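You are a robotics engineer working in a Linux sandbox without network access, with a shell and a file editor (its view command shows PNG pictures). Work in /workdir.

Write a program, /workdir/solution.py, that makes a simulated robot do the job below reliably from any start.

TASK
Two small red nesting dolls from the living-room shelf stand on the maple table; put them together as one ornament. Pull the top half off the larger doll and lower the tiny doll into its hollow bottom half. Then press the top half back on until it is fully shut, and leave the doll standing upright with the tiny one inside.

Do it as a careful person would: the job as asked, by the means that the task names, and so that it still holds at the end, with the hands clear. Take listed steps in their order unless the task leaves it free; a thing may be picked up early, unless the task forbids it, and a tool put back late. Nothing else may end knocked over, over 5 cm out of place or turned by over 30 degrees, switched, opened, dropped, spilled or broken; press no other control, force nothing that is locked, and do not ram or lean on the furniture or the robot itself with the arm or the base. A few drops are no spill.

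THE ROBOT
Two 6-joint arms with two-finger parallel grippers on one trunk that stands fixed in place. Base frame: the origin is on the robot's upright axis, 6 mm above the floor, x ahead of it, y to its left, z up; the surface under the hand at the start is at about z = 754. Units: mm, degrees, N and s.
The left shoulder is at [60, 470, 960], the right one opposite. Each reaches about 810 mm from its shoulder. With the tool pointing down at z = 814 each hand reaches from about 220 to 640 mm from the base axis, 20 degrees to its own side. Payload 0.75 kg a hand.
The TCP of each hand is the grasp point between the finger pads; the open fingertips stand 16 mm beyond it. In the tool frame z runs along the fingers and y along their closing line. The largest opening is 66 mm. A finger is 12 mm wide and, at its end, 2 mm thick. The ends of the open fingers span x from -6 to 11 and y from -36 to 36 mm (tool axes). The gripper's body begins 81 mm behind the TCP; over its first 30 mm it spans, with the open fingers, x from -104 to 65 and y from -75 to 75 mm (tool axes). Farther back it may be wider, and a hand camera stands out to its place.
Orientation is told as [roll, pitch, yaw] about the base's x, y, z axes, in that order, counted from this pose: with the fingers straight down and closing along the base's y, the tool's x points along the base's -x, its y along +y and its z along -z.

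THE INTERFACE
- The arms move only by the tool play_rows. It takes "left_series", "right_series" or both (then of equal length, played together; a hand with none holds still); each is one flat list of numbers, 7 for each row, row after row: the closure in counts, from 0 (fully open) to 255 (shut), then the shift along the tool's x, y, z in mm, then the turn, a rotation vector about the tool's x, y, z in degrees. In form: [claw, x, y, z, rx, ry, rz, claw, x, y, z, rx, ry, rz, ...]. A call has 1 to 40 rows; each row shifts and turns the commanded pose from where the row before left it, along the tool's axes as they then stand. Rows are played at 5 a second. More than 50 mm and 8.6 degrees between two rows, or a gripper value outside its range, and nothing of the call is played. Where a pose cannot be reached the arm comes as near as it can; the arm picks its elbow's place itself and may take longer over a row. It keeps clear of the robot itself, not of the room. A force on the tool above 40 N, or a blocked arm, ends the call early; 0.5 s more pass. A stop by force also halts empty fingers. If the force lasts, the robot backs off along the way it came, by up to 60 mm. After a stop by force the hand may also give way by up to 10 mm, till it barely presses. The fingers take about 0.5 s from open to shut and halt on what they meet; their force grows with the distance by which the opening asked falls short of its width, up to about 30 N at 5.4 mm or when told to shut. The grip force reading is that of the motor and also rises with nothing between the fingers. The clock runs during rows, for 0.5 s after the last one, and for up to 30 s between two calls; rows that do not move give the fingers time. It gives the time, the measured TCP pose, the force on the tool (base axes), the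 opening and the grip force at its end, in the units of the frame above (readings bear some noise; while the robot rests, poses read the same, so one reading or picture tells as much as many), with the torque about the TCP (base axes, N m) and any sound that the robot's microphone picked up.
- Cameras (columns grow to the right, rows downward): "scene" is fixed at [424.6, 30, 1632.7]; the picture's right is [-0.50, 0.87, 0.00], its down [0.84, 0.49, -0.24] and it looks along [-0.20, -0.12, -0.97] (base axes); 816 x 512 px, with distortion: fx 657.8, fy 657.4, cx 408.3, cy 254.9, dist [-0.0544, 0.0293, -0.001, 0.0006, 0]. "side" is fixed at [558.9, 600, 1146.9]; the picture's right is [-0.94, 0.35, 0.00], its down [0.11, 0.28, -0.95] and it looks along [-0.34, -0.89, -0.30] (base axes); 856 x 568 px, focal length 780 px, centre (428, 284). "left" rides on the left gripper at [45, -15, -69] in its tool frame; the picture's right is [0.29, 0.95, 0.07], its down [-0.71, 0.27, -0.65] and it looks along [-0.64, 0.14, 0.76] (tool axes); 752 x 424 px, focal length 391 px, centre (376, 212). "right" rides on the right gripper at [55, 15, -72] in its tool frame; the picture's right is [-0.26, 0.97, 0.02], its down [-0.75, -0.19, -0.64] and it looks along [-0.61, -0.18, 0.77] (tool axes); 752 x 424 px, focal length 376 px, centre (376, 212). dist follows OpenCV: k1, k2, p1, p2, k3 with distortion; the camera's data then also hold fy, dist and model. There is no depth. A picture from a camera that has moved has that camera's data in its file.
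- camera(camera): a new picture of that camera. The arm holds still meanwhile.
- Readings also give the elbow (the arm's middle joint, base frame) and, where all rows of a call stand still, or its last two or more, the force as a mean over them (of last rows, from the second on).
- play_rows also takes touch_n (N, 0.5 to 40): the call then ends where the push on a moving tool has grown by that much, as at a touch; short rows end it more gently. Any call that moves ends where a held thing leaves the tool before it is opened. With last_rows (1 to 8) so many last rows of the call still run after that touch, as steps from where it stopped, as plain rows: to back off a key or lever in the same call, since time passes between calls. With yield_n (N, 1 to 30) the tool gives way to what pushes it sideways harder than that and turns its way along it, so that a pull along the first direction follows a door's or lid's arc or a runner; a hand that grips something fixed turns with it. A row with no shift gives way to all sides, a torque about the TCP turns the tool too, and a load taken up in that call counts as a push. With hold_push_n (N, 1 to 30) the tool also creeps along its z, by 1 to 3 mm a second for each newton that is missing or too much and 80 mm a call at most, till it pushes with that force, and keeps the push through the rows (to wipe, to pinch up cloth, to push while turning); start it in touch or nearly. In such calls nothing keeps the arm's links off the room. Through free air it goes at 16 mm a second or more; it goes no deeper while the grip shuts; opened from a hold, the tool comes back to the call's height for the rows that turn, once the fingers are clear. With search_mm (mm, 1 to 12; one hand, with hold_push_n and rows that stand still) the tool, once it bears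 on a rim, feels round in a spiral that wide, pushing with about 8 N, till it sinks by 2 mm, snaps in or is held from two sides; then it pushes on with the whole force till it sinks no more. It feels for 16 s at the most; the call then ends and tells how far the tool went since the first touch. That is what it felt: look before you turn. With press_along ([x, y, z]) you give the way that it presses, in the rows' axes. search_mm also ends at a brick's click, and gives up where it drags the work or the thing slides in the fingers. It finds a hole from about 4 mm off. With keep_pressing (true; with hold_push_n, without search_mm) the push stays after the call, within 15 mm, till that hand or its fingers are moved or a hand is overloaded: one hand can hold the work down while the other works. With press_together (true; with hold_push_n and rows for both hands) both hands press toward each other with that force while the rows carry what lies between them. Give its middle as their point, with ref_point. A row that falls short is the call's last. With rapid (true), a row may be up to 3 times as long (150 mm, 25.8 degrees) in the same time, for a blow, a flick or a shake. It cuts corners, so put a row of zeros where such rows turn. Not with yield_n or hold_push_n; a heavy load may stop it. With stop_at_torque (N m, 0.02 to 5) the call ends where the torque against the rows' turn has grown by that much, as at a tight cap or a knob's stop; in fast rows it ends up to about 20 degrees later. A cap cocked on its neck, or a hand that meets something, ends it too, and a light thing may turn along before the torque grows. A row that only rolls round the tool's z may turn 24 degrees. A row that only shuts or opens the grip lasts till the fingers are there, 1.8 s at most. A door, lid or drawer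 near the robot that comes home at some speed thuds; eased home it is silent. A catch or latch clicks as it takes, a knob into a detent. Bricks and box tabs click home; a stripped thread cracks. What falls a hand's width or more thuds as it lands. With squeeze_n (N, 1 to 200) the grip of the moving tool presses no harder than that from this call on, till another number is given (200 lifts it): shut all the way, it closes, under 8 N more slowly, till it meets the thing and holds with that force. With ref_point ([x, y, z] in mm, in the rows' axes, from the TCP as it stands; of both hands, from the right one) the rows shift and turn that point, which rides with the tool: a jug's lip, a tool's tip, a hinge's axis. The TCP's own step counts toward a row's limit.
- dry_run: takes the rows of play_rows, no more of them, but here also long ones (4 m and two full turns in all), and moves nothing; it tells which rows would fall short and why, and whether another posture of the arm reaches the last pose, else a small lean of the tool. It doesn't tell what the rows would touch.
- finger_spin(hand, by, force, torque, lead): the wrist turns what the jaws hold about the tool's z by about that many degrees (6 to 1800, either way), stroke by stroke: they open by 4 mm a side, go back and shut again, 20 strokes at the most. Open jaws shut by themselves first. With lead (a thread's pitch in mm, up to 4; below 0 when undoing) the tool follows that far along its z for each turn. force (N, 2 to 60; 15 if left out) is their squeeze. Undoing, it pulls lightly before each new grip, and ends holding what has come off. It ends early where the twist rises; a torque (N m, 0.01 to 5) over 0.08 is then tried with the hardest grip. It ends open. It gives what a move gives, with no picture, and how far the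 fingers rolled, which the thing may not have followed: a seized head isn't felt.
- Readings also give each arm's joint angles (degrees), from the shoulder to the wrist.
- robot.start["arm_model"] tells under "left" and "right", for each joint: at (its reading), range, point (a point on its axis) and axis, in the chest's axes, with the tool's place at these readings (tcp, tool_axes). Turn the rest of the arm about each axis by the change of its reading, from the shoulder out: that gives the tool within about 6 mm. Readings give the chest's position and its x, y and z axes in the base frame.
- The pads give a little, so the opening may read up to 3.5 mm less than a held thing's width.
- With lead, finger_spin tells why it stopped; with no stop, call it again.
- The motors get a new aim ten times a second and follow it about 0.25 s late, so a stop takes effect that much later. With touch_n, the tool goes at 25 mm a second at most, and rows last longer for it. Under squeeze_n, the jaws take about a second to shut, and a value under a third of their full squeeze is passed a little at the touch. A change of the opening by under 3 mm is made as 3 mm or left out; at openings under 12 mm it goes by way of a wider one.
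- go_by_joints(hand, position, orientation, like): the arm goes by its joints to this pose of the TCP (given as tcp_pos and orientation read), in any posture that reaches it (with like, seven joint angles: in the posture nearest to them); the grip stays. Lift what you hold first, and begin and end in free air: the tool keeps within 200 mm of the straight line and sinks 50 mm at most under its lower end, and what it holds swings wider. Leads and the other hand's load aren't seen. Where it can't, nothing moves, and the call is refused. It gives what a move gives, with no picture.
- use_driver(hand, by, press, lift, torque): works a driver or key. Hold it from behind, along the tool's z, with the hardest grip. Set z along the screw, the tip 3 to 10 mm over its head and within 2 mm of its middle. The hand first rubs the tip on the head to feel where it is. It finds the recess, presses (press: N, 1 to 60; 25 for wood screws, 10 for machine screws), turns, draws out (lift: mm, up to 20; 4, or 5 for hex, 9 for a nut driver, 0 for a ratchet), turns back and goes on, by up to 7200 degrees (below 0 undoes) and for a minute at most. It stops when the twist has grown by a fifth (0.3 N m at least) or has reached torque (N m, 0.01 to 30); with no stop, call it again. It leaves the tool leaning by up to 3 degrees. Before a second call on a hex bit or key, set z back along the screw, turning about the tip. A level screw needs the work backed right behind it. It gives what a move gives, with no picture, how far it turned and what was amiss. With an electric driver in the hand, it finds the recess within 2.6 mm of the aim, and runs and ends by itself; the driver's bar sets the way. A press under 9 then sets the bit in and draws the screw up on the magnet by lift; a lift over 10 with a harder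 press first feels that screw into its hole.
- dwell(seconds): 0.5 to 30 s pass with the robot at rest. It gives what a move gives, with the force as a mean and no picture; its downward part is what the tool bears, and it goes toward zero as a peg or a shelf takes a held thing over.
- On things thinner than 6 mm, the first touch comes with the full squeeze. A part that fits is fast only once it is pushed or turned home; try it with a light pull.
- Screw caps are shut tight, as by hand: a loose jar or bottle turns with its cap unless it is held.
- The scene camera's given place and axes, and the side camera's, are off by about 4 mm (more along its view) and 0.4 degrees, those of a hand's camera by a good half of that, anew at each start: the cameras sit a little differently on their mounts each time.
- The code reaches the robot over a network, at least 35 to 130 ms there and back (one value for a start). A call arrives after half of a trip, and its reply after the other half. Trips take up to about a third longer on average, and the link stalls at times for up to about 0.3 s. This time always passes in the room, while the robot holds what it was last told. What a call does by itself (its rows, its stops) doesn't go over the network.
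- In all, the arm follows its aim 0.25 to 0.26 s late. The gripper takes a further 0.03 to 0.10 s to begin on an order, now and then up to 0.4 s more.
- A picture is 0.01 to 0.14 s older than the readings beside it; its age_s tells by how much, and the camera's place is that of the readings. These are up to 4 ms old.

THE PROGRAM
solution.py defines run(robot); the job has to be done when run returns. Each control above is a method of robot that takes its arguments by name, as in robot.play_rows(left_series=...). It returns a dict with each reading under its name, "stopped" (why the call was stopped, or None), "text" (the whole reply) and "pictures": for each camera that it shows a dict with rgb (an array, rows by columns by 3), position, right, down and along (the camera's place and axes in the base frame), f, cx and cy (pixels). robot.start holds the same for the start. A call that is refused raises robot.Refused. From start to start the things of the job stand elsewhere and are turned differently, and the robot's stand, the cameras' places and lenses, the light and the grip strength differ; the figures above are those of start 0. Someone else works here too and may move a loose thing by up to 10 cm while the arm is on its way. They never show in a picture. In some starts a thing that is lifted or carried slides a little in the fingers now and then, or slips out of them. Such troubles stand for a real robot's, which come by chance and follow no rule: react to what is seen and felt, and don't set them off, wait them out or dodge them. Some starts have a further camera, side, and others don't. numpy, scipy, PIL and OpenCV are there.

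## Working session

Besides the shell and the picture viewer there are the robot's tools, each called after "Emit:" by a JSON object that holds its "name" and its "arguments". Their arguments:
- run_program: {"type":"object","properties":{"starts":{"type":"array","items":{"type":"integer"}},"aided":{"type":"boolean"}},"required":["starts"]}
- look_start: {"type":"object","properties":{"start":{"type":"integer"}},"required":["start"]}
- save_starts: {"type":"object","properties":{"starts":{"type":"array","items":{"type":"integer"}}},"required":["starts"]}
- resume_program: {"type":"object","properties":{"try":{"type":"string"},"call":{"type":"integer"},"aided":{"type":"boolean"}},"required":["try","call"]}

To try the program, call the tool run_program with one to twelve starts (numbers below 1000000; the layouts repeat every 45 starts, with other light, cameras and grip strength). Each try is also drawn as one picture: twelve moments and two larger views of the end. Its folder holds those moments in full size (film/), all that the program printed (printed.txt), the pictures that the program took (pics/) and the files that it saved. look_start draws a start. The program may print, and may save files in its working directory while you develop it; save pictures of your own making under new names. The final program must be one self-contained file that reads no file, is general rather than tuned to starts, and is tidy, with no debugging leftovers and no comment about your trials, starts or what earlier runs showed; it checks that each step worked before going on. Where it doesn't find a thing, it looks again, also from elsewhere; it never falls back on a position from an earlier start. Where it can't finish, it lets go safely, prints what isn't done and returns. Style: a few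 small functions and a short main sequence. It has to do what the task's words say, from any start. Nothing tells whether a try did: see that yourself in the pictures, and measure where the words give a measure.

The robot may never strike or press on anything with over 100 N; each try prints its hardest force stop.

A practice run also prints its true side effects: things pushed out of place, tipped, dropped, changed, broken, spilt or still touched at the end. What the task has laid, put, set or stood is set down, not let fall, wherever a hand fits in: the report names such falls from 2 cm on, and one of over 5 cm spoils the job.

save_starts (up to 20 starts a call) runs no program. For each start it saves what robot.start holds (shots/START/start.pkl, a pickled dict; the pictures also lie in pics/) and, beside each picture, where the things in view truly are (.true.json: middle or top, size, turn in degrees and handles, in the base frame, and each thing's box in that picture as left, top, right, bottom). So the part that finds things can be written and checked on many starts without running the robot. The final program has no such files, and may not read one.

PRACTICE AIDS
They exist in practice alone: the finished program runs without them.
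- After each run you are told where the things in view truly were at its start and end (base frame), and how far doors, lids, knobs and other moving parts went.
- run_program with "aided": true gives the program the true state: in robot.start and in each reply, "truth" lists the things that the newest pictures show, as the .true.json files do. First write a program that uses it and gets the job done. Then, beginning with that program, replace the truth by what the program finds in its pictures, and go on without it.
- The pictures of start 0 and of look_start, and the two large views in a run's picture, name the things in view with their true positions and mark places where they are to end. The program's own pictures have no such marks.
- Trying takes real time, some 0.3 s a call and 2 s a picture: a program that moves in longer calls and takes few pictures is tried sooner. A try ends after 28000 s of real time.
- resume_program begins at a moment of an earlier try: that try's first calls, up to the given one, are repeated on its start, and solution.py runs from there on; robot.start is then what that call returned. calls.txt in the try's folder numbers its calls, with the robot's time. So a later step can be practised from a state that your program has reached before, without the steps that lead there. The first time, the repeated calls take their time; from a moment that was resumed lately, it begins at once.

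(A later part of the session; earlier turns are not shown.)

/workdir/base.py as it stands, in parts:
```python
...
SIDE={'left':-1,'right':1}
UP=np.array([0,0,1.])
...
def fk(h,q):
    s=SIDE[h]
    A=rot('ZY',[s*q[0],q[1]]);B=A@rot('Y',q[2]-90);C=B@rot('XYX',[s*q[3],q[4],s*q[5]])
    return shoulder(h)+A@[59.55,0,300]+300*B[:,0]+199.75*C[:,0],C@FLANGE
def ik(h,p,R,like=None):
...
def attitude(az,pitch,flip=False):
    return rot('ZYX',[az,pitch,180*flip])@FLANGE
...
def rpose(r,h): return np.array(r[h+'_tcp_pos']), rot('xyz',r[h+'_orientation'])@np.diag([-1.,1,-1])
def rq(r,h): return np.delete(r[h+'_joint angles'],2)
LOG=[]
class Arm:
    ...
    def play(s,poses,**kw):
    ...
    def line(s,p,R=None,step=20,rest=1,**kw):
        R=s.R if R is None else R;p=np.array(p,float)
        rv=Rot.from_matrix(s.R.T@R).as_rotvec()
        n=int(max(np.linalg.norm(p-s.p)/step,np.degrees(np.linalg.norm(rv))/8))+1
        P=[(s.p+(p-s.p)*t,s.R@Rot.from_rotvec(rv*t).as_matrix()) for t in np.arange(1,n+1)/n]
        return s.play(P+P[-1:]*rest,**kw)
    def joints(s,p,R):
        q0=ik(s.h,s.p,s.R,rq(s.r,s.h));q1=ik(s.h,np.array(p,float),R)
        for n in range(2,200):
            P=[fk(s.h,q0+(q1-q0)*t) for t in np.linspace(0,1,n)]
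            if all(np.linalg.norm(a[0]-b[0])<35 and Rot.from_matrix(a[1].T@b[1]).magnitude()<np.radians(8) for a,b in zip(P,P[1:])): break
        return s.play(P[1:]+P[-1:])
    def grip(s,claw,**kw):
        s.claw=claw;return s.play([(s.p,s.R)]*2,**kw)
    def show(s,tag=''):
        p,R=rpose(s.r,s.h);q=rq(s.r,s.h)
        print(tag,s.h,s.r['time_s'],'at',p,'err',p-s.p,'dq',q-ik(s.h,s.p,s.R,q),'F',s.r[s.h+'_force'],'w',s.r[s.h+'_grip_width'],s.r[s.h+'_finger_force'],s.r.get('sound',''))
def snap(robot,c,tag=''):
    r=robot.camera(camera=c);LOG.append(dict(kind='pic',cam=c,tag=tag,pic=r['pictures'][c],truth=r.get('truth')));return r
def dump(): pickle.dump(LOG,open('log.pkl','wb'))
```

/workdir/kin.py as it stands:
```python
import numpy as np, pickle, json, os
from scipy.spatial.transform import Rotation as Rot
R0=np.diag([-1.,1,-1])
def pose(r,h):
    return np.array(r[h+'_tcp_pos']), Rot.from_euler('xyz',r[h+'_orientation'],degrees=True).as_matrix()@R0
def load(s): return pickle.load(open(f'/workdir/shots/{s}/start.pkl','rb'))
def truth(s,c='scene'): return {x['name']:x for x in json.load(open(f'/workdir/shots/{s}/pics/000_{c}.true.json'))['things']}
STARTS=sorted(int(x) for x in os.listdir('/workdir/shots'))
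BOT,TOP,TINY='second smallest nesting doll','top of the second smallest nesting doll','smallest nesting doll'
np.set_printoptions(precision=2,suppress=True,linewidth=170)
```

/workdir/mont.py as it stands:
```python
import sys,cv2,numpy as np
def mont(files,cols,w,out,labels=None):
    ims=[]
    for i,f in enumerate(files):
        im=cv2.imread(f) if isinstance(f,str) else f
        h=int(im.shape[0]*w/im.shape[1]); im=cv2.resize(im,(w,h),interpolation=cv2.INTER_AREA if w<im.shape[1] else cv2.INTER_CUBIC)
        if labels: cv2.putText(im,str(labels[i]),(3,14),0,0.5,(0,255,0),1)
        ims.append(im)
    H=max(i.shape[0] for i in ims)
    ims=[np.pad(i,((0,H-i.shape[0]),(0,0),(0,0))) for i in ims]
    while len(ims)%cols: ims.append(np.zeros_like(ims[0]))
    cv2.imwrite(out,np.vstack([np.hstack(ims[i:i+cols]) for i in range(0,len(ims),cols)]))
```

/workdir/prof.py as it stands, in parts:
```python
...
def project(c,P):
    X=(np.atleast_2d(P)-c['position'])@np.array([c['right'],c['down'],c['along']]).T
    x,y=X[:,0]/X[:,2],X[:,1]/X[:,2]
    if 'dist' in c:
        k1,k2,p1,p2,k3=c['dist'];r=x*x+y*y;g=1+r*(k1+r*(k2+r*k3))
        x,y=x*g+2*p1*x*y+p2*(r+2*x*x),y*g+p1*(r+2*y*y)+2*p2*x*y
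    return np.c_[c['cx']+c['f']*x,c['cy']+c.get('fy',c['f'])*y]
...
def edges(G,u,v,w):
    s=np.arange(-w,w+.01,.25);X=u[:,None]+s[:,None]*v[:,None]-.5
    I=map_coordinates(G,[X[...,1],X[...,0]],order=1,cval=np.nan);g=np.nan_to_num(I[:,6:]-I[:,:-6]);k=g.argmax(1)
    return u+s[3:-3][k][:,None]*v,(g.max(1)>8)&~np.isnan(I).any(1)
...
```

View /workdir/pics/m.png

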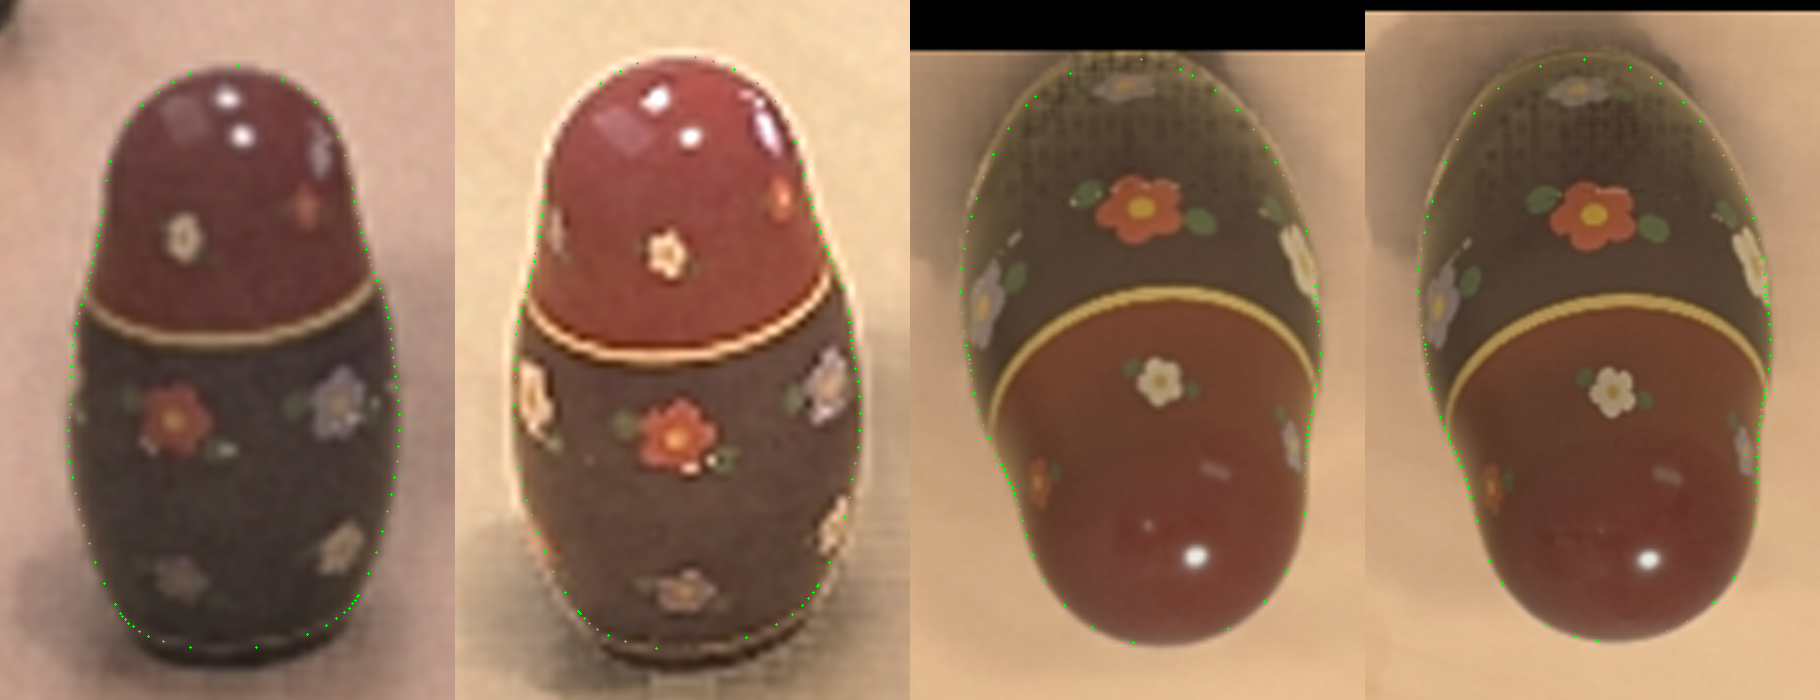

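```bash
cd /workdir; cat > e.py <<'E'
def run(robot):
    R=Arm(robot,'right')
    R.joints(np.array([480,-5,800.])-70*attitude(48,65)[:,2],attitude(48,65))
    q=ik('right',R.p,R.R)
    for i in range(10):
        q[5]+=.01*(-1)**i;R.play([fk('right',q)]*2);R.show('tiny')
    for i in range(4):
        P=[]
        for k in range(12): q[5]+=.01*(-1)**k;P.append(fk('right',q))
        R.play(P);R.show('tiny12')
    for j,a in ((1,.1),(2,.1),(4,.15),(0,.06)):
        for sg in [1]*14+[-4]*(5 if j==1 else 1)+[-1]*14:
            q[j]+=sg*a
            R.play([fk('right',q)]*2);R.show(f'j{j} {sg}')
    dump()
E
cat base.py e.py > solution.py; sed -i 's/^        print(tag,s.h/        if not QUIET: print(tag,s.h/; s/^LOG=\[\]/LOG=[];QUIET=False/' base.py; (cat base.py; echo QUIET=True; cat e.py) > solution.py
cat > an.py <<'E'
from base import *
G=pickle.load(open('runs/005_start0/log.pkl','rb'))
from prof import project
P=[g for g in G if g['kind']=='pic' and g['tag'].startswith('j')]
M=[g for g in G if g['kind']=='move'][-72:]
g0=cv2.cvtColor(P[0]['pic']['rgb'],cv2.COLOR_RGB2GRAY);c=P[0]['pic']
pts=np.float32([[391,58],[396,109],[410,370]]);D=[100,95,520]
X=[c['position']+d*(c['along']+c['right']*(u-c['cx'])/c['f']+c['down']*(v-c['cy'])/c['f']) for (u,v),d in zip(pts,D)]
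for g,m in list(zip(P,M))[::2]:
    n,_,_=cv2.calcOpticalFlowPyrLK(g0,cv2.cvtColor(g['pic']['rgb'],cv2.COLOR_RGB2GRAY),pts,None,winSize=(25,25))
    e=n-project(g['pic'],X);print(g['tag'],rq(m['r'],'right'),'mm at doll',e[0]*100/c['f'],'deg far',np.degrees(e[2]/c['f']))
E
python3 an.py
```

```text
j0 [47.7 44.  69.2  0.3 41.9 -0.1] mm at doll [-0.   -0.01] deg far [0. 0.]
j0 [47.5 44.1 69.2  0.5 41.9 -0.5] mm at doll [-0.49 -0.19] deg far [-0.06 -0.01]
j0 [47.1 44.1 69.2  0.7 41.9 -0.8] mm at doll [-0.52 -0.01] deg far [ 0.16 -0.05]
j0 [46.8 44.2 69.   0.2 41.9 -0.2] mm at doll [-0.64  0.28] deg far [ 0.22 -0.09]
j0 [47.1 44.2 68.9  0.5 41.9 -0.3] mm at doll [-0.49  0.2 ] deg far [-0.18  0.08]
j0 [47.6 44.2 68.9  0.3 41.9 -0.2] mm at doll [-0.18 -0.26] deg far [-0.02 -0.04]
j1 [47.8 44.2 68.9  0.3 41.8 -0.4] mm at doll [ 0.13 -0.36] deg far [ 0.25 -0.13]
j1 [47.8 44.2 68.9  0.3 41.9 -0.4] mm at doll [ 0.07 -0.31] deg far [ 0.1  -0.06]
j1 [47.8 44.2 68.9  0.1 41.8  0. ] mm at doll [ 0.22 -0.09] deg far [ 0.27 -0.07]
j1 [47.8 44.2 68.9  0.1 41.8  0. ] mm at doll [ 0.35 -0.08] deg far [0.05 0.02]
j1 [47.8 44.2 68.9 -0.1 41.7  0.2] mm at doll [ 0.16 -0.2 ] deg far [-0.01 -0.01]
j1 [47.8 44.2 69.   0.3 41.8 -0.4] mm at doll [ 0.23 -0.3 ] deg far [ 0.13 -0.08]
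j2 [47.8 44.2 68.8  0.3 41.8 -0.4] mm at doll [ 0.24 -0.26] deg far [ 0.23 -0.12]
j2 [47.8 44.2 68.5  0.3 41.9 -0.4] mm at doll [ 0.26 -0.28] deg far [ 0.18 -0.1 ]
j2 [47.8 44.2 67.7  0.3 41.9 -0.4] mm at doll [0.47 0.3 ] deg far [ 0.23 -0.15]
j2 [47.8 44.2 67.6  0.3 41.5 -0.4] mm at doll [0.86 0.2 ] deg far [ 0.28 -0.15]
j2 [47.8 44.2 68.   0.3 41.6 -0.3] mm at doll [0.5  0.16] deg far [ 0.31 -0.15]
j2 [47.8 44.2 68.6  0.2 41.6 -0.2] mm at doll [0.17 0.04] deg far [ 0.31 -0.15]
j3 [47.8 44.2 68.8  0.  41.6  0. ] mm at doll [ 0.35 -0.16] deg far [ 0.22 -0.09]
j3 [47.8 44.2 68.8 -1.4 41.6 -0.1] mm at doll [ 0.01 -0.27] deg far [ 1.14 -0.56]
j3 [47.8 44.2 68.8 -2.  41.6 -0.1] mm at doll [ 0.06 -0.29] deg far [ 0.61 -0.26]
j3 [47.8 44.2 68.8 -2.4 41.6 -0.1] mm at doll [ 0.02 -0.09] deg far [ 0.22 -0.08]
j3 [47.8 44.2 68.8 -1.6 41.8 -0.2] mm at doll [ 0.03 -0.09] deg far [ 0.15 -0.06]
j3 [47.8 44.2 68.8 -0.6 41.8  0. ] mm at doll [ 0.04 -0.13] deg far [ 0.23 -0.09]
j4 [47.8 44.2 68.9  0.4 41.7 -0.3] mm at doll [ 0.16 -0.28] deg far [ 0.21 -0.09]
j4 [47.8 44.2 68.9  0.4 41.  -0.3] mm at doll [ 0.07 -0.3 ] deg far [ 0.04 -0.07]
j4 [47.8 44.2 68.8  0.4 40.2 -0.3] mm at doll [ 0.29 -0.21] deg far [ 0.28 -0.16]
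j4 [47.8 44.2 68.9  0.3 39.6 -0.2] mm at doll [ 0.49 -0.04] deg far [ 0.2  -0.11]
j4 [47.8 44.2 68.9  0.2 40.4 -0.1] mm at doll [ 0.43 -0.25] deg far [-0.03 -0.02]
j4 [47.8 44.2 69.   0.  41.4  0. ] mm at doll [ 0.   -0.13] deg far [ 0.21 -0.08]
j5 [47.8 44.2 69.   0.  41.8 -0.3] mm at doll [-0.02 -0.37] deg far [ 0.14 -0.07]
j5 [47.8 44.2 68.9  0.1 41.8 -1.9] mm at doll [-0.32 -0.22] deg far [ 0.16 -0.11]
j5 [47.8 44.2 68.8  0.1 41.9 -3. ] mm at doll [-0.39 -0.36] deg far [ 0.03 -0.07]
j5 [47.8 44.3 68.8  0.1 41.9 -3.1] mm at doll [-0.41 -0.29] deg far [ 0.28 -0.16]
j5 [47.8 44.3 68.8  0.1 41.7 -1.9] mm at doll [-0.26 -0.42] deg far [-0.06 -0.02]
j5 [47.8 44.3 68.9  0.  41.7 -0.8] mm at doll [ 0.24 -0.31] deg far [ 0.06 -0.05]
```

Emit:
{"name": "run_program", "arguments": {"starts": [0], "aided": true}}

```text
start 0: the program ran to its end; ended at 140 s after 135 calls; force stops 0; side effects: none; picture: runs/006_start0/film.png
truly, at the start (base frame, mm): second smallest nesting doll middle [480.0, -5.0, 769.0], turned 69.0 degrees; smallest nesting doll middle [337.0, -116.0, 774.0], turned 68.0 degrees; top of the second smallest nesting doll middle [480.0, -5.0, 797.0], turned 69.0 degrees; tumbler middle [672.0, 242.0, 800.0], turned 128.0 degrees
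truly, at the end (base frame, mm): second smallest nesting doll middle [480.0, -5.0, 769.0], turned 69.0 degrees; smallest nesting doll middle [337.0, -116.0, 774.0], turned 68.0 degrees; top of the second smallest nesting doll middle [480.0, -5.0, 797.0], turned 69.0 degrees; tea timer middle [745.0, 92.0, 817.0], turned 78.0 degrees; poetry book middle [628.0, -303.0, 787.0], turned 65.0 degrees; travel book middle [628.0, -303.0, 766.0], turned 77.0 degrees; tumbler middle [672.0, 242.0, 800.0], turned 128.0 degrees; teaspoon middle [759.0, 250.0, 761.0], turned 64.0 degrees
```

```bash
cd /workdir; python3 -c "
from base import *
import glob
G=pickle.load(open(sorted(glob.glob('runs/*/log.pkl'))[-1],'rb'))
M=[g for g in G if g['kind']=='move']
for g in M[:15]: print(rq(g['r'],'right')-ik('right',g['p'],g['R']),g['r']['right_tcp_pos'],g['r']['right_force'])
i=15
for j,n in ((1,33),(2,29),(4,29),(0,29)):
    print(j,np.array([ (rq(g['r'],'right')-ik('right',g['p'],g['R']))[j] for g in M[i:i+n]]).round(1), np.array([rq(g['r'],'right')[j] for g in M[i:i+n]]));i+=n
"
```

```text
[ 0.21 -0.28 -0.16  0.33  0.34  0.05] [458.1, -24.7, 866.9] [-6.3, -5.9, 4.2]
[ 0.21 -0.28 -0.16  0.03  0.34  0.04] [458.5, -25.2, 866.5] [-8.9, -8.4, 2.3]
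[ 0.21 -0.28 -0.16  0.03  0.34  0.05] [458.8, -25.5, 866.4] [-6.4, -5.3, 3.6]
[ 0.21 -0.28 -0.16  0.03  0.34  0.04] [458.8, -25.5, 866.4] [-6.5, -4.8, 2.5]
[ 0.21 -0.28 -0.16  0.03  0.34  0.05] [458.8, -25.5, 866.4] [-4.5, -5.6, 2.4]
[ 0.21 -0.28 -0.16  0.03  0.34  0.04] [458.8, -25.5, 866.4] [-5.8, -5.5, 1.6]
[ 0.21 -0.28 -0.16  0.03  0.34  0.05] [458.8, -25.5, 866.4] [-6.0, -5.1, 2.3]
[ 0.21 -0.28 -0.16  0.03  0.34  0.04] [458.8, -25.5, 866.4] [-5.2, -4.4, 2.7]
[ 0.11 -0.28 -0.16  0.03  0.34  0.05] [459.1, -25.8, 866.4] [-6.5, -5.9, 0.6]
[ 0.11 -0.28 -0.16  0.03  0.34  0.04] [459.1, -25.8, 866.4] [-7.2, -6.2, 2.7]
[ 0.11 -0.28 -0.16  0.03  0.34  0.05] [459.1, -25.8, 866.4] [-7.8, -9.1, 1.3]
[ 0.11 -0.28 -0.16  0.03  0.34  0.05] [459.5, -25.9, 866.3] [-1.7, -1.2, 2.3]
[ 0.11 -0.28 -0.16  0.03  0.34  0.05] [459.5, -25.9, 866.3] [-0.4, 0.3, 3.5]
[ 0.11 -0.28 -0.16  0.03  0.34  0.05] [459.5, -25.9, 866.3] [-2.7, -3.9, 1.2]
[ 0.11 -0.28 -0.16  0.03  0.34  0.05] [459.5, -25.9, 866.3] [0.3, 0.5, 4.7]
1 [-0.4 -0.5 -0.5 -0.5 -0.6 -0.6 -0.7 -0.4 -0.5 -0.6 -0.6 -0.6 -0.7 -0.6 -0.2  0.2  0.6  1.   1.4  1.5  1.6  1.7  1.8  1.9  2.   2.1  2.1  2.   2.1  2.1  1.9  2.   2.1] [38.5 38.5 38.6 38.7 38.7 38.8 38.8 39.2 39.2 39.2 39.3 39.4 39.4 39.6 39.6 39.6 39.6 39.6 39.6 39.6 39.6 39.6 39.6 39.6 39.6 39.6 39.5 39.3 39.3 39.2 38.9 38.9 38.9]
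2 [-0.3 -0.4 -0.4 -0.5 -0.2 -0.3 -0.4 -0.5 -0.4 -0.2 -0.3 -0.4 -0.5 -0.6 -0.3 -0.3 -0.3 -0.2 -0.1  0.  -0.3 -0.5 -0.4 -0.3 -0.2 -0.1 -0.3 -0.3 -0.2] [73.  73.  73.1 73.1 73.5 73.5 73.5 73.5 73.7 74.  74.  74.  74.  74.  73.9 73.8 73.7 73.7 73.7 73.7 73.3 73.  73.  73.  73.  73.  72.7 72.6 72.6]
4 [ 0.2  0.  -0.1  0.1 -0.  -0.2 -0.  -0.2  0.4  0.2  0.1 -0.1  0.2  0.   0.4  0.6  0.7  0.9  1.   0.3  0.4  0.6  0.6  0.8  0.8  1.   0.8  0.9  1. ] [43.4 43.4 43.4 43.8 43.8 43.8 44.1 44.1 44.8 44.8 44.8 44.8 45.2 45.2 45.  45.  45.  45.  45.  44.1 44.1 44.1 44.  44.  43.9 43.9 43.6 43.5 43.5]
0 [-0.1 -0.1 -0.2 -0.2 -0.3 -0.3 -0.3 -0.3 -0.3 -0.3 -0.4 -0.4 -0.4 -0.3 -0.1 -0.   0.   0.1  0.1  0.2  0.1  0.   0.1  0.   0.1  0.2  0.2  0.1  0.1] [47.9 47.9 47.9 47.9 47.9 48.  48.  48.1 48.1 48.2 48.2 48.2 48.3 48.4 48.4 48.4 48.4 48.4 48.4 48.4 48.2 48.1 48.1 48.  48.  48.  48.  47.8 47.8]
```

```bash
cd /workdir; cat > an.py <<'E'
from base import *
from kin import load,truth,STARTS,BOT,TOP,TINY
from prof import project
from mont import mont
A=[]
for s in STARTS:
    t=truth(s)
    if TOP in t:
        z=t[BOT]['foot_top_z'][0];H=t[TOP]['foot_top_z'][1]-z
        A.append([H,t[BOT]['size'][0],t[TOP]['size'][0],t[BOT]['size'][2],t[TOP]['size'][2],t[TINY]['size'][0],t[TINY]['size'][2],t[TOP]['foot_top_z'][0]-z])
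A=np.array(A);np.set_printoptions(precision=4);print(A.mean(0)/A[:,0].mean(),A.min(0),A.max(0),(A/A[:,:1]).std(0))
ims=[]
for h in SIDE:
  for sg in (-1,1):
    acc=0
    X,Z=np.meshgrid(np.arange(-30,30,.15),np.arange(30,-50,-.15))
    for s in STARTS:
        d=load(s);p,R=rpose(d,h);c=d['pictures'][h]
        u=project(c,np.c_[X.ravel(),np.full(X.size,sg*33.),Z.ravel()]@R.T+p).reshape(*X.shape,2).astype(np.float32)-.5
        acc=acc+cv2.remap(c['rgb'][...,::-1],u,None,cv2.INTER_LINEAR).astype(float)
    im=(acc/len(STARTS)).astype(np.uint8).copy()
    for x in range(-30,30,10): cv2.line(im,(int((x+30)/.15),0),(int((x+30)/.15),999),(0,255,0) if x else (0,0,255),1)
    for z in range(-50,30,10): cv2.line(im,(0,int((30-z)/.15)),(999,int((30-z)/.15)),(0,255,0) if z else (0,0,255),1)
    ims.append(im)
mont(ims,4,400,'pics/m.png')
ims=[]
for s in STARTS[:6]:
  for h in SIDE:
    d=load(s);p,R=rpose(d,h);c=d['pictures'][h];im=c['rgb'][...,::-1].copy()
    for sg in (-1,1):
        P=np.array([[-22,33,-45],[-6,33,16],[6,33,16],[22,33,-45]])*[1,sg,1]
        cv2.polylines(im,[project(c,P@R.T+p).round().astype(np.int32)],False,(0,255,0),1)
    ims.append(im[:300,130:630])
mont(ims,4,450,'pics/m2.png')
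E
python3 an.py
```

```text
[1.     0.5742 0.5696 0.504  0.5485 0.381  0.654  0.4509] [51. 29. 29. 26. 28. 19. 33. 23.] [60. 34. 34. 30. 33. 23. 39. 27.] [0.     0.0081 0.0056 0.0071 0.0061 0.0063 0.0082 0.0052]
```

View /workdir/pics/m.png

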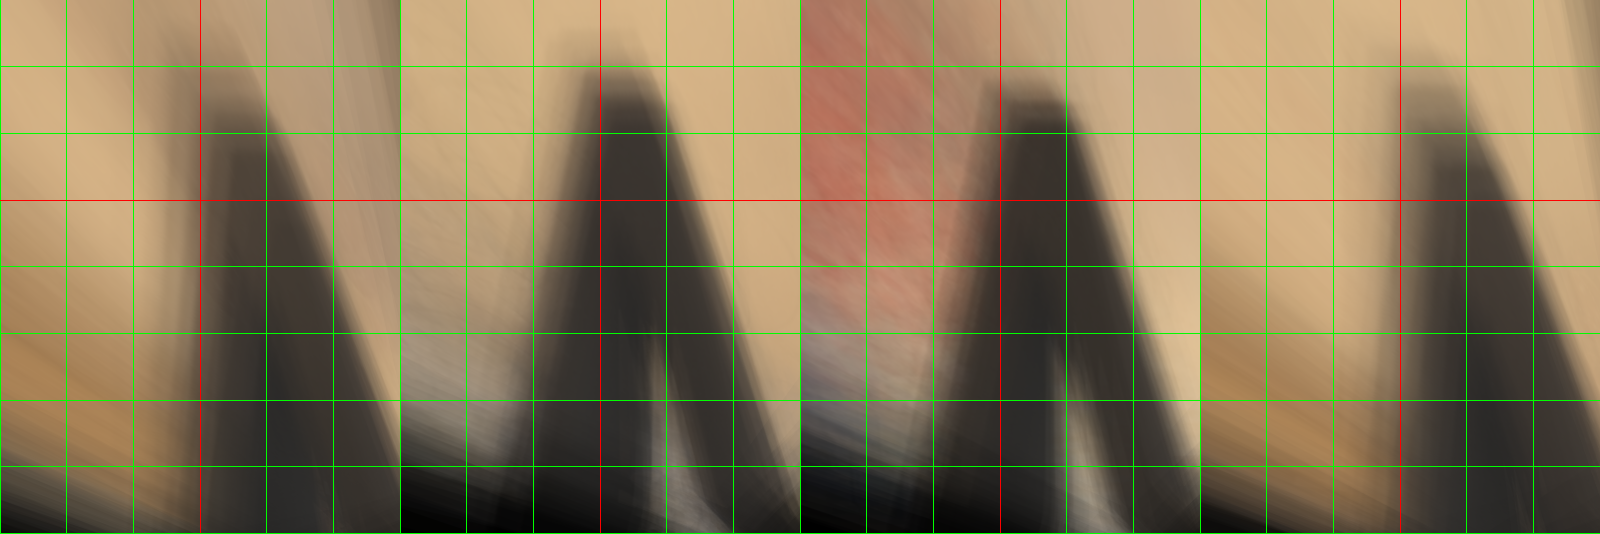

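View /workdir/pics/m2.png

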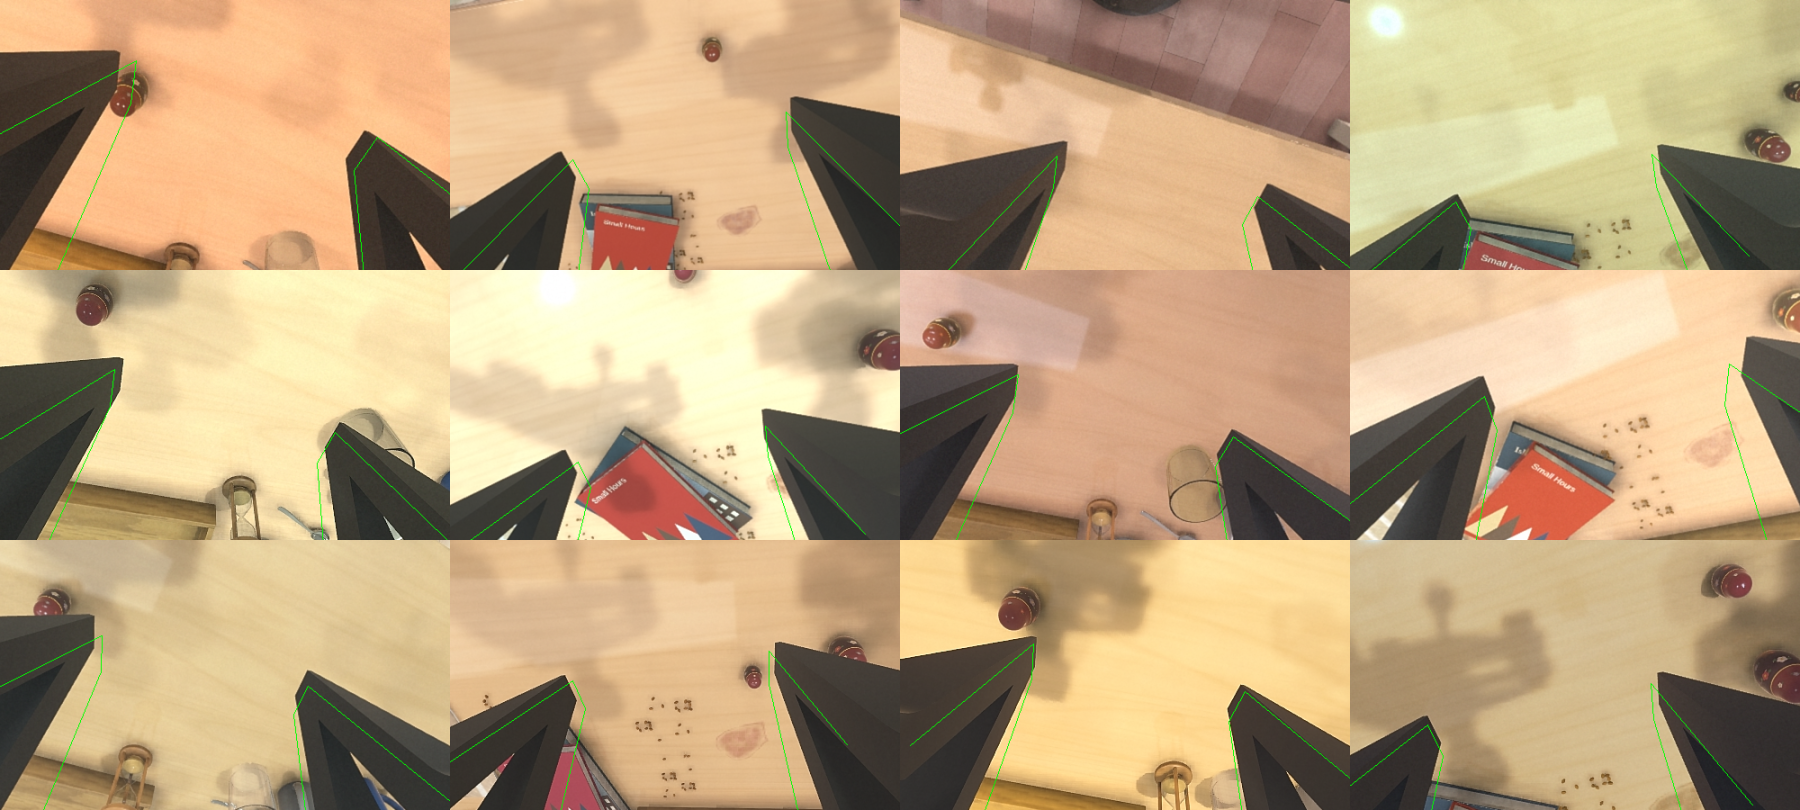

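```bash
cd /workdir; cat > fing.py <<'E'
from base import *
from kin import load,STARTS
from prof import project,edges
from mont import mont
from scipy.optimize import least_squares
from scipy.sparse import lil_matrix
def toolcam(d,h):
    p,R=rpose(d,h);c=dict(d['pictures'][h]);c['position']=R.T@(c['position']-p)
    for k in ('right','down','along'): c[k]=R.T@c[k]
    return c
M0=np.array([[-14,34,-20],[-4,34,16],[8,34,16],[8,36,16],[18,48,-20.]])
M=np.array([M0*[1,-1,1],M0])
T=[np.linspace(.05,.95,14),np.linspace(.2,.8,8),np.linspace(.05,.95,14)]
def pts(M):
    P=[];D=[]
    for f,sg in zip(M,(1,-1)):
        for (a,b),t in zip(((0,1),(1,2),(3,4)),T):
            P.append(f[a]+t[:,None]*(f[b]-f[a]));D.append(np.tile(sg*(f[b]-f[a]),(len(t),1)))
    return np.vstack(P),np.vstack(D)
def uv(c,M,t):
    P,D=pts(M);u=project(c,P+t);d=project(c,P+t+.01*D)-u;d/=np.linalg.norm(d,axis=1)[:,None];return u,np.c_[-d[:,1],d[:,0]]
V=[]
for s in STARTS:
  for h in SIDE:
    c=toolcam(load(s),h);G=cv2.GaussianBlur(np.log(c['rgb'].max(2).astype(np.float32)+20)*60,(0,0),.8)
    B=cv2.GaussianBlur(G,(0,0),3);gy,gx=np.gradient(B);u,v=uv(c,M,np.zeros(3));gx,gy=np.pad(gx,200),np.pad(gy,200);w=35
    S=sum(n[0]*gx[y-w:y+w+1,x-w:x+w+1]+n[1]*gy[y-w:y+w+1,x-w:x+w+1] for (x,y),n in zip(u.astype(int)+200,v));iy,ix=np.unravel_index(S.argmax(),S.shape)
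    V.append([c,G,((ix-w)*c['right']+(iy-w)*c['down'])*85/c['f']])
free=np.ones((2,5,3),bool);free[:,[0,4],2]=False;nf=free.sum()
for it,w in enumerate((16,12,8,5,3,3)):
    E=[]
    for c,G,t in V:
        u,v=uv(c,M,t);e,ok=edges(G,u,v,w);E.append((e,v,ok))
    def res(y):
        m=M.copy();m[free]=y[:nf];P,_=pts(m);o=[]
        for i,((c,G,t),(e,v,ok)) in enumerate(zip(V,E)):
            t=y[nf+3*i:nf+3*i+3];o.append(((project(c,P+t)-e)*v).sum(1)*ok);o.append(t*.2)
        return np.concatenate(o+[(m-np.array([M0*[1,-1,1],M0]))[free]*.1,(m[:,1:4,2]-m[:,1:4,2].mean()).ravel()*100,(m[:,2,0]-m[:,3,0])*30])
    y=np.r_[M[free],np.concatenate([v[2] for v in V])];J=lil_matrix((len(res(y)),len(y)));J[:,:nf]=1
    for i in range(len(V)): J[75*i:75*i+75,nf+3*i:nf+3*i+3]=1
    S=least_squares(res,y,jac_sparsity=J,loss='soft_l1',f_scale=.5,max_nfev=25,x_scale='jac');M[free]=S.x[:nf];t=S.x[nf:].reshape(-1,3)
    M+=np.median(t,0);t-=np.median(t,0)
    for v,a in zip(V,t): v[2]=a
    print(np.median(np.abs(S.fun)),t.std(0),t[::2].mean(0),t[1::2].mean(0))
print(M);r=np.abs(S.fun[:75*len(V)].reshape(-1,75));print(np.sort(np.median(r,1))[-8:]);print(np.median(r,0));print(np.abs(t).max(0))
print(np.array([[t_@v[0][k] for k in ('right','down','along')] for v,t_ in zip(V,t)]).std(0))
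E
time python3 fing.py
```

```text
0.2669642682562388 [2.11 1.58 2.22] [-0.92 -0.48  0.86] [ 0.7   0.48 -0.57]
0.20149861576135097 [2.21 1.59 2.56] [-0.95 -0.47  1.2 ] [ 0.81  0.45 -0.62]
0.23252087311788894 [2.21 1.59 2.55] [-0.95 -0.52  1.22] [ 0.82  0.49 -0.59]
0.2386917506907112 [2.2  1.6  2.55] [-0.94 -0.54  1.17] [ 0.82  0.54 -0.64]
0.23859879192346534 [2.2  1.61 2.54] [-0.94 -0.56  1.2 ] [ 0.83  0.58 -0.61]
0.24271831967293916 [2.19 1.61 2.54] [-0.93 -0.59  1.18] [ 0.84  0.61 -0.63]
[[[-12.81 -36.48 -20.95]
  [  0.1  -32.9   14.86]
  [  9.59 -32.94  14.86]
  [  9.59 -35.55  14.86]
  [ 16.87 -50.98 -20.95]]

 [[-12.82  36.15 -20.95]
  [  0.14  32.57  14.86]
  [  9.63  32.62  14.86]
  [  9.63  35.08  14.86]
  [ 16.96  50.45 -20.95]]]
[0.5  0.5  0.51 0.52 0.52 0.52 0.53 0.56]
[0.24 0.23 0.21 0.22 0.05 0.06 0.03 0.13 0.2  0.04 0.21 0.23 0.21 0.23 0.25 0.25 0.25 0.25 0.25 0.25 0.25 0.25 0.25 0.26 0.25 0.25 0.26 0.25 0.26 0.25 0.26 0.26 0.28
 0.47 0.48 0.27 0.24 0.22 0.22 0.21 0.03 0.04 0.03 0.03 0.03 0.03 0.02 0.23 0.03 0.23 0.25 0.24 0.25 0.25 0.25 0.25 0.25 0.25 0.25 0.25 0.25 0.26 0.26 0.27 0.26 0.27
 0.27 0.27 0.29 0.29 0.47 0.48 0.28 0.2  0.35]
[6.7  5.66 7.79]
[1.59 1.33 3.09]
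real	0m13.859s
user	0m13.564s
sys	0m0.480s
```

```bash
cd /workdir; cat > vis.py <<'E'
from scipy.interpolate import PchipInterpolator
from scipy.ndimage import map_coordinates
def unit(v): return v/np.linalg.norm(v,axis=-1,keepdims=True)
class View:
    def __init__(s,pic,shift=0):
        s.pic=pic;s.rgb=pic['rgb'];s.eye=np.array(pic['position'])+shift;s.axes=np.array([pic['right'],pic['down'],pic['along']]);s.f=pic['f']
        s.light=cv2.GaussianBlur(s.rgb[...,1].astype(np.float32),(0,0),.8);s.free=np.ones(s.light.shape,np.uint8)
    def project(s,P):
        c=s.pic;X=(np.atleast_2d(P)-s.eye)@s.axes.T
        x,y=X[:,0]/X[:,2],X[:,1]/X[:,2]
        if 'dist' in c:
            k1,k2,p1,p2,k3=c['dist'];r=x*x+y*y;g=1+r*(k1+r*(k2+r*k3))
            x,y=x*g+2*p1*x*y+p2*(r+2*x*x),y*g+p1*(r+2*y*y)+2*p2*x*y
        return np.c_[c['cx']+c['f']*x,c['cy']+c.get('fy',c['f'])*y]-.5
    def trace(s,P,N):
        u=s.project(P);return u,unit(s.project(P+.1*N)-u)
    def slide(s,P,N,w):
        u,n=s.trace(P,N);gy,gx=np.gradient(cv2.GaussianBlur(np.log(s.light+20),(0,0),2));k=s.free/(np.hypot(gx,gy)+.03)
        pad=w+100;gx,gy=np.pad(gx*k,pad),np.pad(gy*k,pad);ok=((u>-90)&(u<np.array(s.light.shape[::-1])+90)).all(1)
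        S=sum(a*gx[y-w:y+w+1,x-w:x+w+1]+b*gy[y-w:y+w+1,x-w:x+w+1] for (x,y),(a,b) in zip(u[ok].round().astype(int)+pad,n[ok]))
        iy,ix=np.unravel_index(S.argmax(),S.shape)
        return np.array([ix-w,iy-w])@s.axes[:2]*((P.mean(0)-s.eye)@s.axes[2])/s.f,S.max()/len(u)
    def edges(s,u,n,w):
        t=np.arange(-w-1,w+1.01,.25);X=u[:,None]+t[:,None]*n[:,None];X=[X[...,1],X[...,0]]
        I=map_coordinates(s.light,X,order=1);F=map_coordinates(s.free,X,order=0);g=(I[:,8:]-I[:,:-8])*F[:,8:]*F[:,:-8]
        return t[4:-4][g.argmax(1)],(g.max(1)>6)&(F[:,len(t)//2]>0)
FINGER=np.array([[-13.6,36.8,-20.3],[-.55,33.2,16],[9.05,33.2,16],[9.05,35.8,16],[16.5,51.4,-20.3]])
def calibrate(r,h):
    p,R=rpose(r,h);v=View(r['pictures'][h]);P=[];N=[]
    for sg in (-1,1):
        F=(FINGER*[1,sg,1])@R.T+p
        for a in (0,1,3):
            q=F[a]+np.linspace(.15,.85,10)[:,None]*(F[a+1]-F[a]);P.append(q);N.append(sg*unit(np.cross(F[a+1]-F[a],q-v.eye)))
    P=np.vstack(P);N=np.vstack(N);t,_=v.slide(P,N,35)
    for w in (16,12,8,5,3):
        u,n=v.trace(P+t,N);e,ok=v.edges(u,n,w);J=np.stack([((v.project(P+t+d)-u)*n).sum(1) for d in np.eye(3)],1);x=np.zeros(3)
        for k in (8,4,2,1):
            W=ok/(1+((e-J@x)/k)**2);x=np.linalg.solve(J.T@(W[:,None]*J)+.05*np.eye(3),J.T@(W*e))
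        t=t+x
    return -R.T@t
def handview(robot,a,tag=''):
    r=snap(robot,a.h,tag);p,R=rpose(a.r,a.h);v=View(r['pictures'][a.h],R@a.cal);w=a.r[a.h+'_grip_width'];LOG[-1].update(p=p,R=R,cal=a.cal,w=w)
    maskf(v,p,R,w);v.truth=r.get('truth');return v
def maskf(v,p,R,w):
    for sg in (-1,1):
        F=FINGER-[0,33-w/2,0];F[0]+=(F[0]-F[1]);F[4]+=.7*(F[4]-F[3]);u=v.project((F*[1,sg,1])@R.T+p).round().astype(np.int32)
        cv2.fillPoly(v.free,[u],0);cv2.polylines(v.free,[u],True,0,11)
PZ=[0,.08,.15,.27,.35,.45,.52,.585,.65,.73,.79,.856,.91,.953,.9876,1]
PR=[.2,.238,.26,.283,.287,.284,.274,.255,.237,.222,.214,.198,.168,.125,.068,0]
def profile(z0=0,z1=1):
    t=np.r_[0,np.cumsum(np.hypot(np.diff(PZ),np.diff(PR)))];c=PchipInterpolator(t,np.c_[PR,PZ]);t=np.linspace(*np.interp([z0,z1],PZ,t),60);d=c(t,1)
    return np.c_[c(t),np.arctan2(-d[:,0],d[:,1])]
def outline(eye,pr,p,R,H):
    r,z,n=(pr*[H,H,1]).T;C=R.T@(eye-p);cs=(r*np.cos(n)+(z-C[2])*np.sin(n))/(np.cos(n)*np.hypot(*C[:2]));ok=np.abs(cs)<1
    d=np.arccos(cs[ok]);t=np.arctan2(C[1],C[0])+np.r_[d,-d];r,z,n=[np.tile(x[ok],2) for x in (r,z,n)]
    return np.c_[r*np.cos(t),r*np.sin(t),z]@R.T+p,np.c_[np.cos(n)*np.cos(t),np.cos(n)*np.sin(t),np.sin(n)]@R.T
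def fit(v,p,H,pr=None,w0=70):
    pr=profile(.1,1) if pr is None else pr;R=np.eye(3);best=[]
    for k in (.85,.92,1,1.08,1.16):
        q=v.eye+(p-v.eye)*k;t,sc=v.slide(*outline(v.eye,pr,q,R,H),w0);best.append((sc,q+t))
    sc,p=max(best,key=lambda b:b[0])
    for w in (8,6,4,3,2,2):
        P,N=outline(v.eye,pr,p,R,H);u,n=v.trace(P,N);e,ok=v.edges(u,n,w);J=np.stack([((v.project(P+d*.1)-u)*n).sum(1)*10 for d in np.eye(3)],1);J=np.c_[J,np.cross(P-p,J)[:,:2]];x=np.zeros(5)
        L=np.diag([1e-3]*3+[3000]*2);x0=np.r_[0,0,0,-Rot.from_matrix(R).as_rotvec()[:2]]
        for k in (w/2,w/3,w/4):
            W=ok/(1+((e-J@x)/k)**2);x=np.linalg.solve(J.T@(W[:,None]*J)+L,J.T@(W*e)+L@x0)
        p=p+x[:3];R=Rot.from_rotvec([*x[3:],0]).as_matrix()@R
    print('fit',p,Rot.from_matrix(R).as_rotvec(degrees=True),round(sc,2),(ok&(abs(e)<1)).sum(),ok.sum())
    return p,R
def reach(a,p,R,n=3):
    for i in range(n):
        q=rq(a.r,a.h);pm,Rm=rpose(a.r,a.h)
        if i and np.linalg.norm(pm-p)<1.5: break
        off=ik(a.h,a.p,a.R,q)-ik(a.h,pm,Rm,q)
        a.line(*fk(a.h,ik(a.h,p,R,q)+off),step=8)
        print(' reach',rpose(a.r,a.h)[0]-p)
def tr(t,tag=''):
    print(tag,[(x['name'][:3],x['centre'],x['tilt'],x['yaw']) for x in t if 'doll' in x['name']])
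E
cat > e.py <<'E'
def run(robot):
    t={x['name'][:3]:x for x in robot.start['truth']};d=np.r_[t['sec']['centre'][:2],t['sec']['foot_top_z'][0]];H=t['top']['foot_top_z'][1]-d[2]
    B=Arm(robot,'left');T=Arm(robot,'right')
    for a in (B,T): a.cal=calibrate(robot.start,a.h);print(a.cal)
    RB=attitude(-95,48);RT=attitude(80,40)
    B.joints(d+[0,60,110],RB);p,_=fit(handview(robot,B),d,H)
    g=lambda p,R,h,pad:p+UP*h-R@np.array(pad)
    reach(B,g(p,RB,.28*H,[3.5,0,8])+[0,20,22],RB,1);p,_=fit(handview(robot,B),p,H,w0=25)
    reach(B,g(p,RB,.28*H,[3.5,0,8]),RB);fit(handview(robot,B),p,H,w0=15)
    B.grip(255,squeeze_n=5);B.show();B.grip(255,squeeze_n=200);B.show();v=handview(robot,B);tr(v.truth)
    T.joints(d+[0,-90,130],RT);p,_=fit(handview(robot,T),d,H)
    reach(T,g(p,RT,.76*H,[3.5,0,8])+[0,-30,15],RT,1);p,_=fit(handview(robot,T),p,H,w0=25)
    reach(T,g(p,RT,.76*H,[3.5,0,8]),RT);handview(robot,T)
    T.grip(255,squeeze_n=5);T.show();T.grip(255,squeeze_n=200);T.show();tr(handview(robot,T).truth);snap(robot,'side');snap(robot,'scene')
    for i in range(8):
        T.line(T.p+4*UP,step=2);T.show();B.r=T.r;B.show();tr(handview(robot,B).truth);print([k for k in T.r if 'left' not in k and 'right' not in k])
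    handview(robot,T);snap(robot,'side')
    dump()
E
cat base.py vis.py e.py > solution.py; python3 -c "
from solution import *
from kin import load
for s in range(3): print([calibrate(load(s),h) for h in SIDE])"
```

```text
[array([ 3.12,  3.88, -0.9 ]), array([-2.36, -0.31,  3.86])]
[array([-0.3 , -2.73, -3.44]), array([ 1.38, -1.87, -0.54])]
[array([ 1.73, -1.71, -4.24]), array([-2.83,  1.08,  1.81])]
```

Emit:
{"name": "run_program", "arguments": {"starts": [0], "aided": true}}

```text
start 0: the program ran to its end; ended at 45 s after 40 calls; force stops 0; side effects: nesting doll is still touched; picture: runs/007_start0/film.png
truly, at the start (base frame, mm): second smallest nesting doll middle [480.0, -5.0, 769.0], turned 69.0 degrees; smallest nesting doll middle [337.0, -116.0, 774.0], turned 68.0 degrees; top of the second smallest nesting doll middle [480.0, -5.0, 797.0], turned 69.0 degrees; tumbler middle [672.0, 242.0, 800.0], turned 128.0 degrees
truly, at the end (base frame, mm): second smallest nesting doll middle [492.0, 5.0, 771.0], turned 70.0 degrees; smallest nesting doll middle [337.0, -116.0, 774.0], turned 68.0 degrees; top of the second smallest nesting doll middle [492.0, 5.0, 799.0], turned 70.0 degrees; tumbler middle [672.0, 242.0, 800.0], turned 128.0 degrees; poetry book middle [628.0, -303.0, 787.0], turned 65.0 degrees; travel book middle [628.0, -303.0, 766.0], turned 77.0 degrees; teaspoon middle [759.0, 250.0, 761.0], turned 64.0 degrees; wooden tray middle [922.0, -88.0, 785.0], turned 85.0 degrees
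, ('top', [494.0, 8.0, 797.0], 0, 70.0)]
['stopped', 'text', 'time_s', 'chest position', 'chest axes', 'truth', 'pictures']
 right 38.8 at [465.9  47.4 823.4] err [ 10.77 -11.66 -18.6 ] dq [-1.34  1.79 -0.2  -0.08 -0.04 -1.02] F [-4.8, -15.8, -5.3] w 20.8 30.3 
 left 38.8 at [495.9  11.3 781.4] err [14.69 11.47  5.47] dq [-1.76 -0.35 -0.02  0.57  0.16 -0.6 ] F [-7.2, 18.9, 2.9] w 31.9 28.2 
 [('sec', [493.0, 7.0, 770.0], 0, 70.0), ('sma', [337.0, -116.0, 774.0], 0, 68.0), ('top', [493.0, 7.0, 798.0], 0, 70.0)]
['stopped', 'text', 'time_s', 'chest position', 'chest axes', 'truth', 'pictures']
 right 40.2 at [465.7  47.1 823.7] err [ 10.57 -11.96 -22.3 ] dq [-1.44  2.1  -0.27  0.25 -0.06 -1.36] F [-0.8, -12.0, -8.9] w 20.8 29.9 
 left 40.2 at [495.6  10.9 781.7] err [14.39 11.07  5.77] dq [-1.76 -0.35 -0.02  0.77  0.26 -0.6 ] F [-8.6, 19.2, 3.1] w 31.9 27.9 
 [('sec', [493.0, 7.0, 770.0], 1, 70.0), ('sma', [337.0, -116.0, 774.0], 0, 68.0), ('top', [493.0, 7.0, 798.0], 1, 70.0)]
['stopped', 'text', 'time_s', 'chest position', 'chest axes', 'truth', 'pictures']
 right 41.6 at [465.5  46.4 824.2] err [ 10.37 -12.66 -25.8 ] dq [-1.44  2.41 -0.22  0.39 -0.1  -1.51] F [-2.7, -12.8, -10.2] w 21.1 29.9 
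 left 41.6 at [495.4  10.4 782. ] err [14.19 10.57  6.07] dq [-1.76 -0.35 -0.02  0.97  0.36 -0.6 ] F [-8.8, 20.3, 4.3] w 31.9 28.2 
 [('sec', [493.0, 6.0, 770.0], 1, 70.0), ('sma', [337.0, -116.0, 774.0], 0, 68.0), ('top', [493.0, 7.0, 798.0], 1, 70.0)]
['stopped', 'text', 'time_s', 'chest position', 'chest axes', 'truth', 'pictures']
 right 43.0 at [465.3  46.2 824.4] err [ 10.17 -12.86 -29.6 ] dq [-1.44  2.82 -0.17  0.72 -0.24 -1.95] F [9.2, -3.1, -13.7] w 21.1 30.1 
 left 43.0 at [495.2  10.1 782.2] err [13.99 10.27  6.27] dq [-1.76 -0.35 -0.02  1.07  0.36 -0.6 ] F [-9.8, 19.7, 5.0] w 31.9 28.3 
 [('sec', [493.0, 6.0, 771.0], 1, 70.0), ('sma', [337.0, -116.0, 774.0], 0, 68.0), ('top', [493.0, 6.0, 799.0], 1, 70.0)]
['stopped', 'text', 'time_s', 'chest position', 'chest axes', 'truth', 'pictures']
 right 44.4 at [464.7  45.7 825. ] err [  9.57 -13.36 -33.  ] dq [-1.44  3.02 -0.1   0.55 -0.09 -1.8 ] F [-1.1, -13.0, -14.5] w 21.1 30.1 
 left 44.4 at [494.7   9.  783.2] err [13.49  9.17  7.27] dq [-1.76 -0.35 -0.02  1.57  0.36 -0.6 ] F [-9.7, 20.1, 4.3] w 31.9 28.1 
 [('sec', [492.0, 5.0, 771.0], 1, 70.0), ('sma', [337.0, -116.0, 774.0], 0, 68.0), ('top', [492.0, 5.0, 799.0], 1, 70.0)]
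['stopped', 'text', 'time_s', 'chest position', 'chest axes', 'truth', 'pictures']
```

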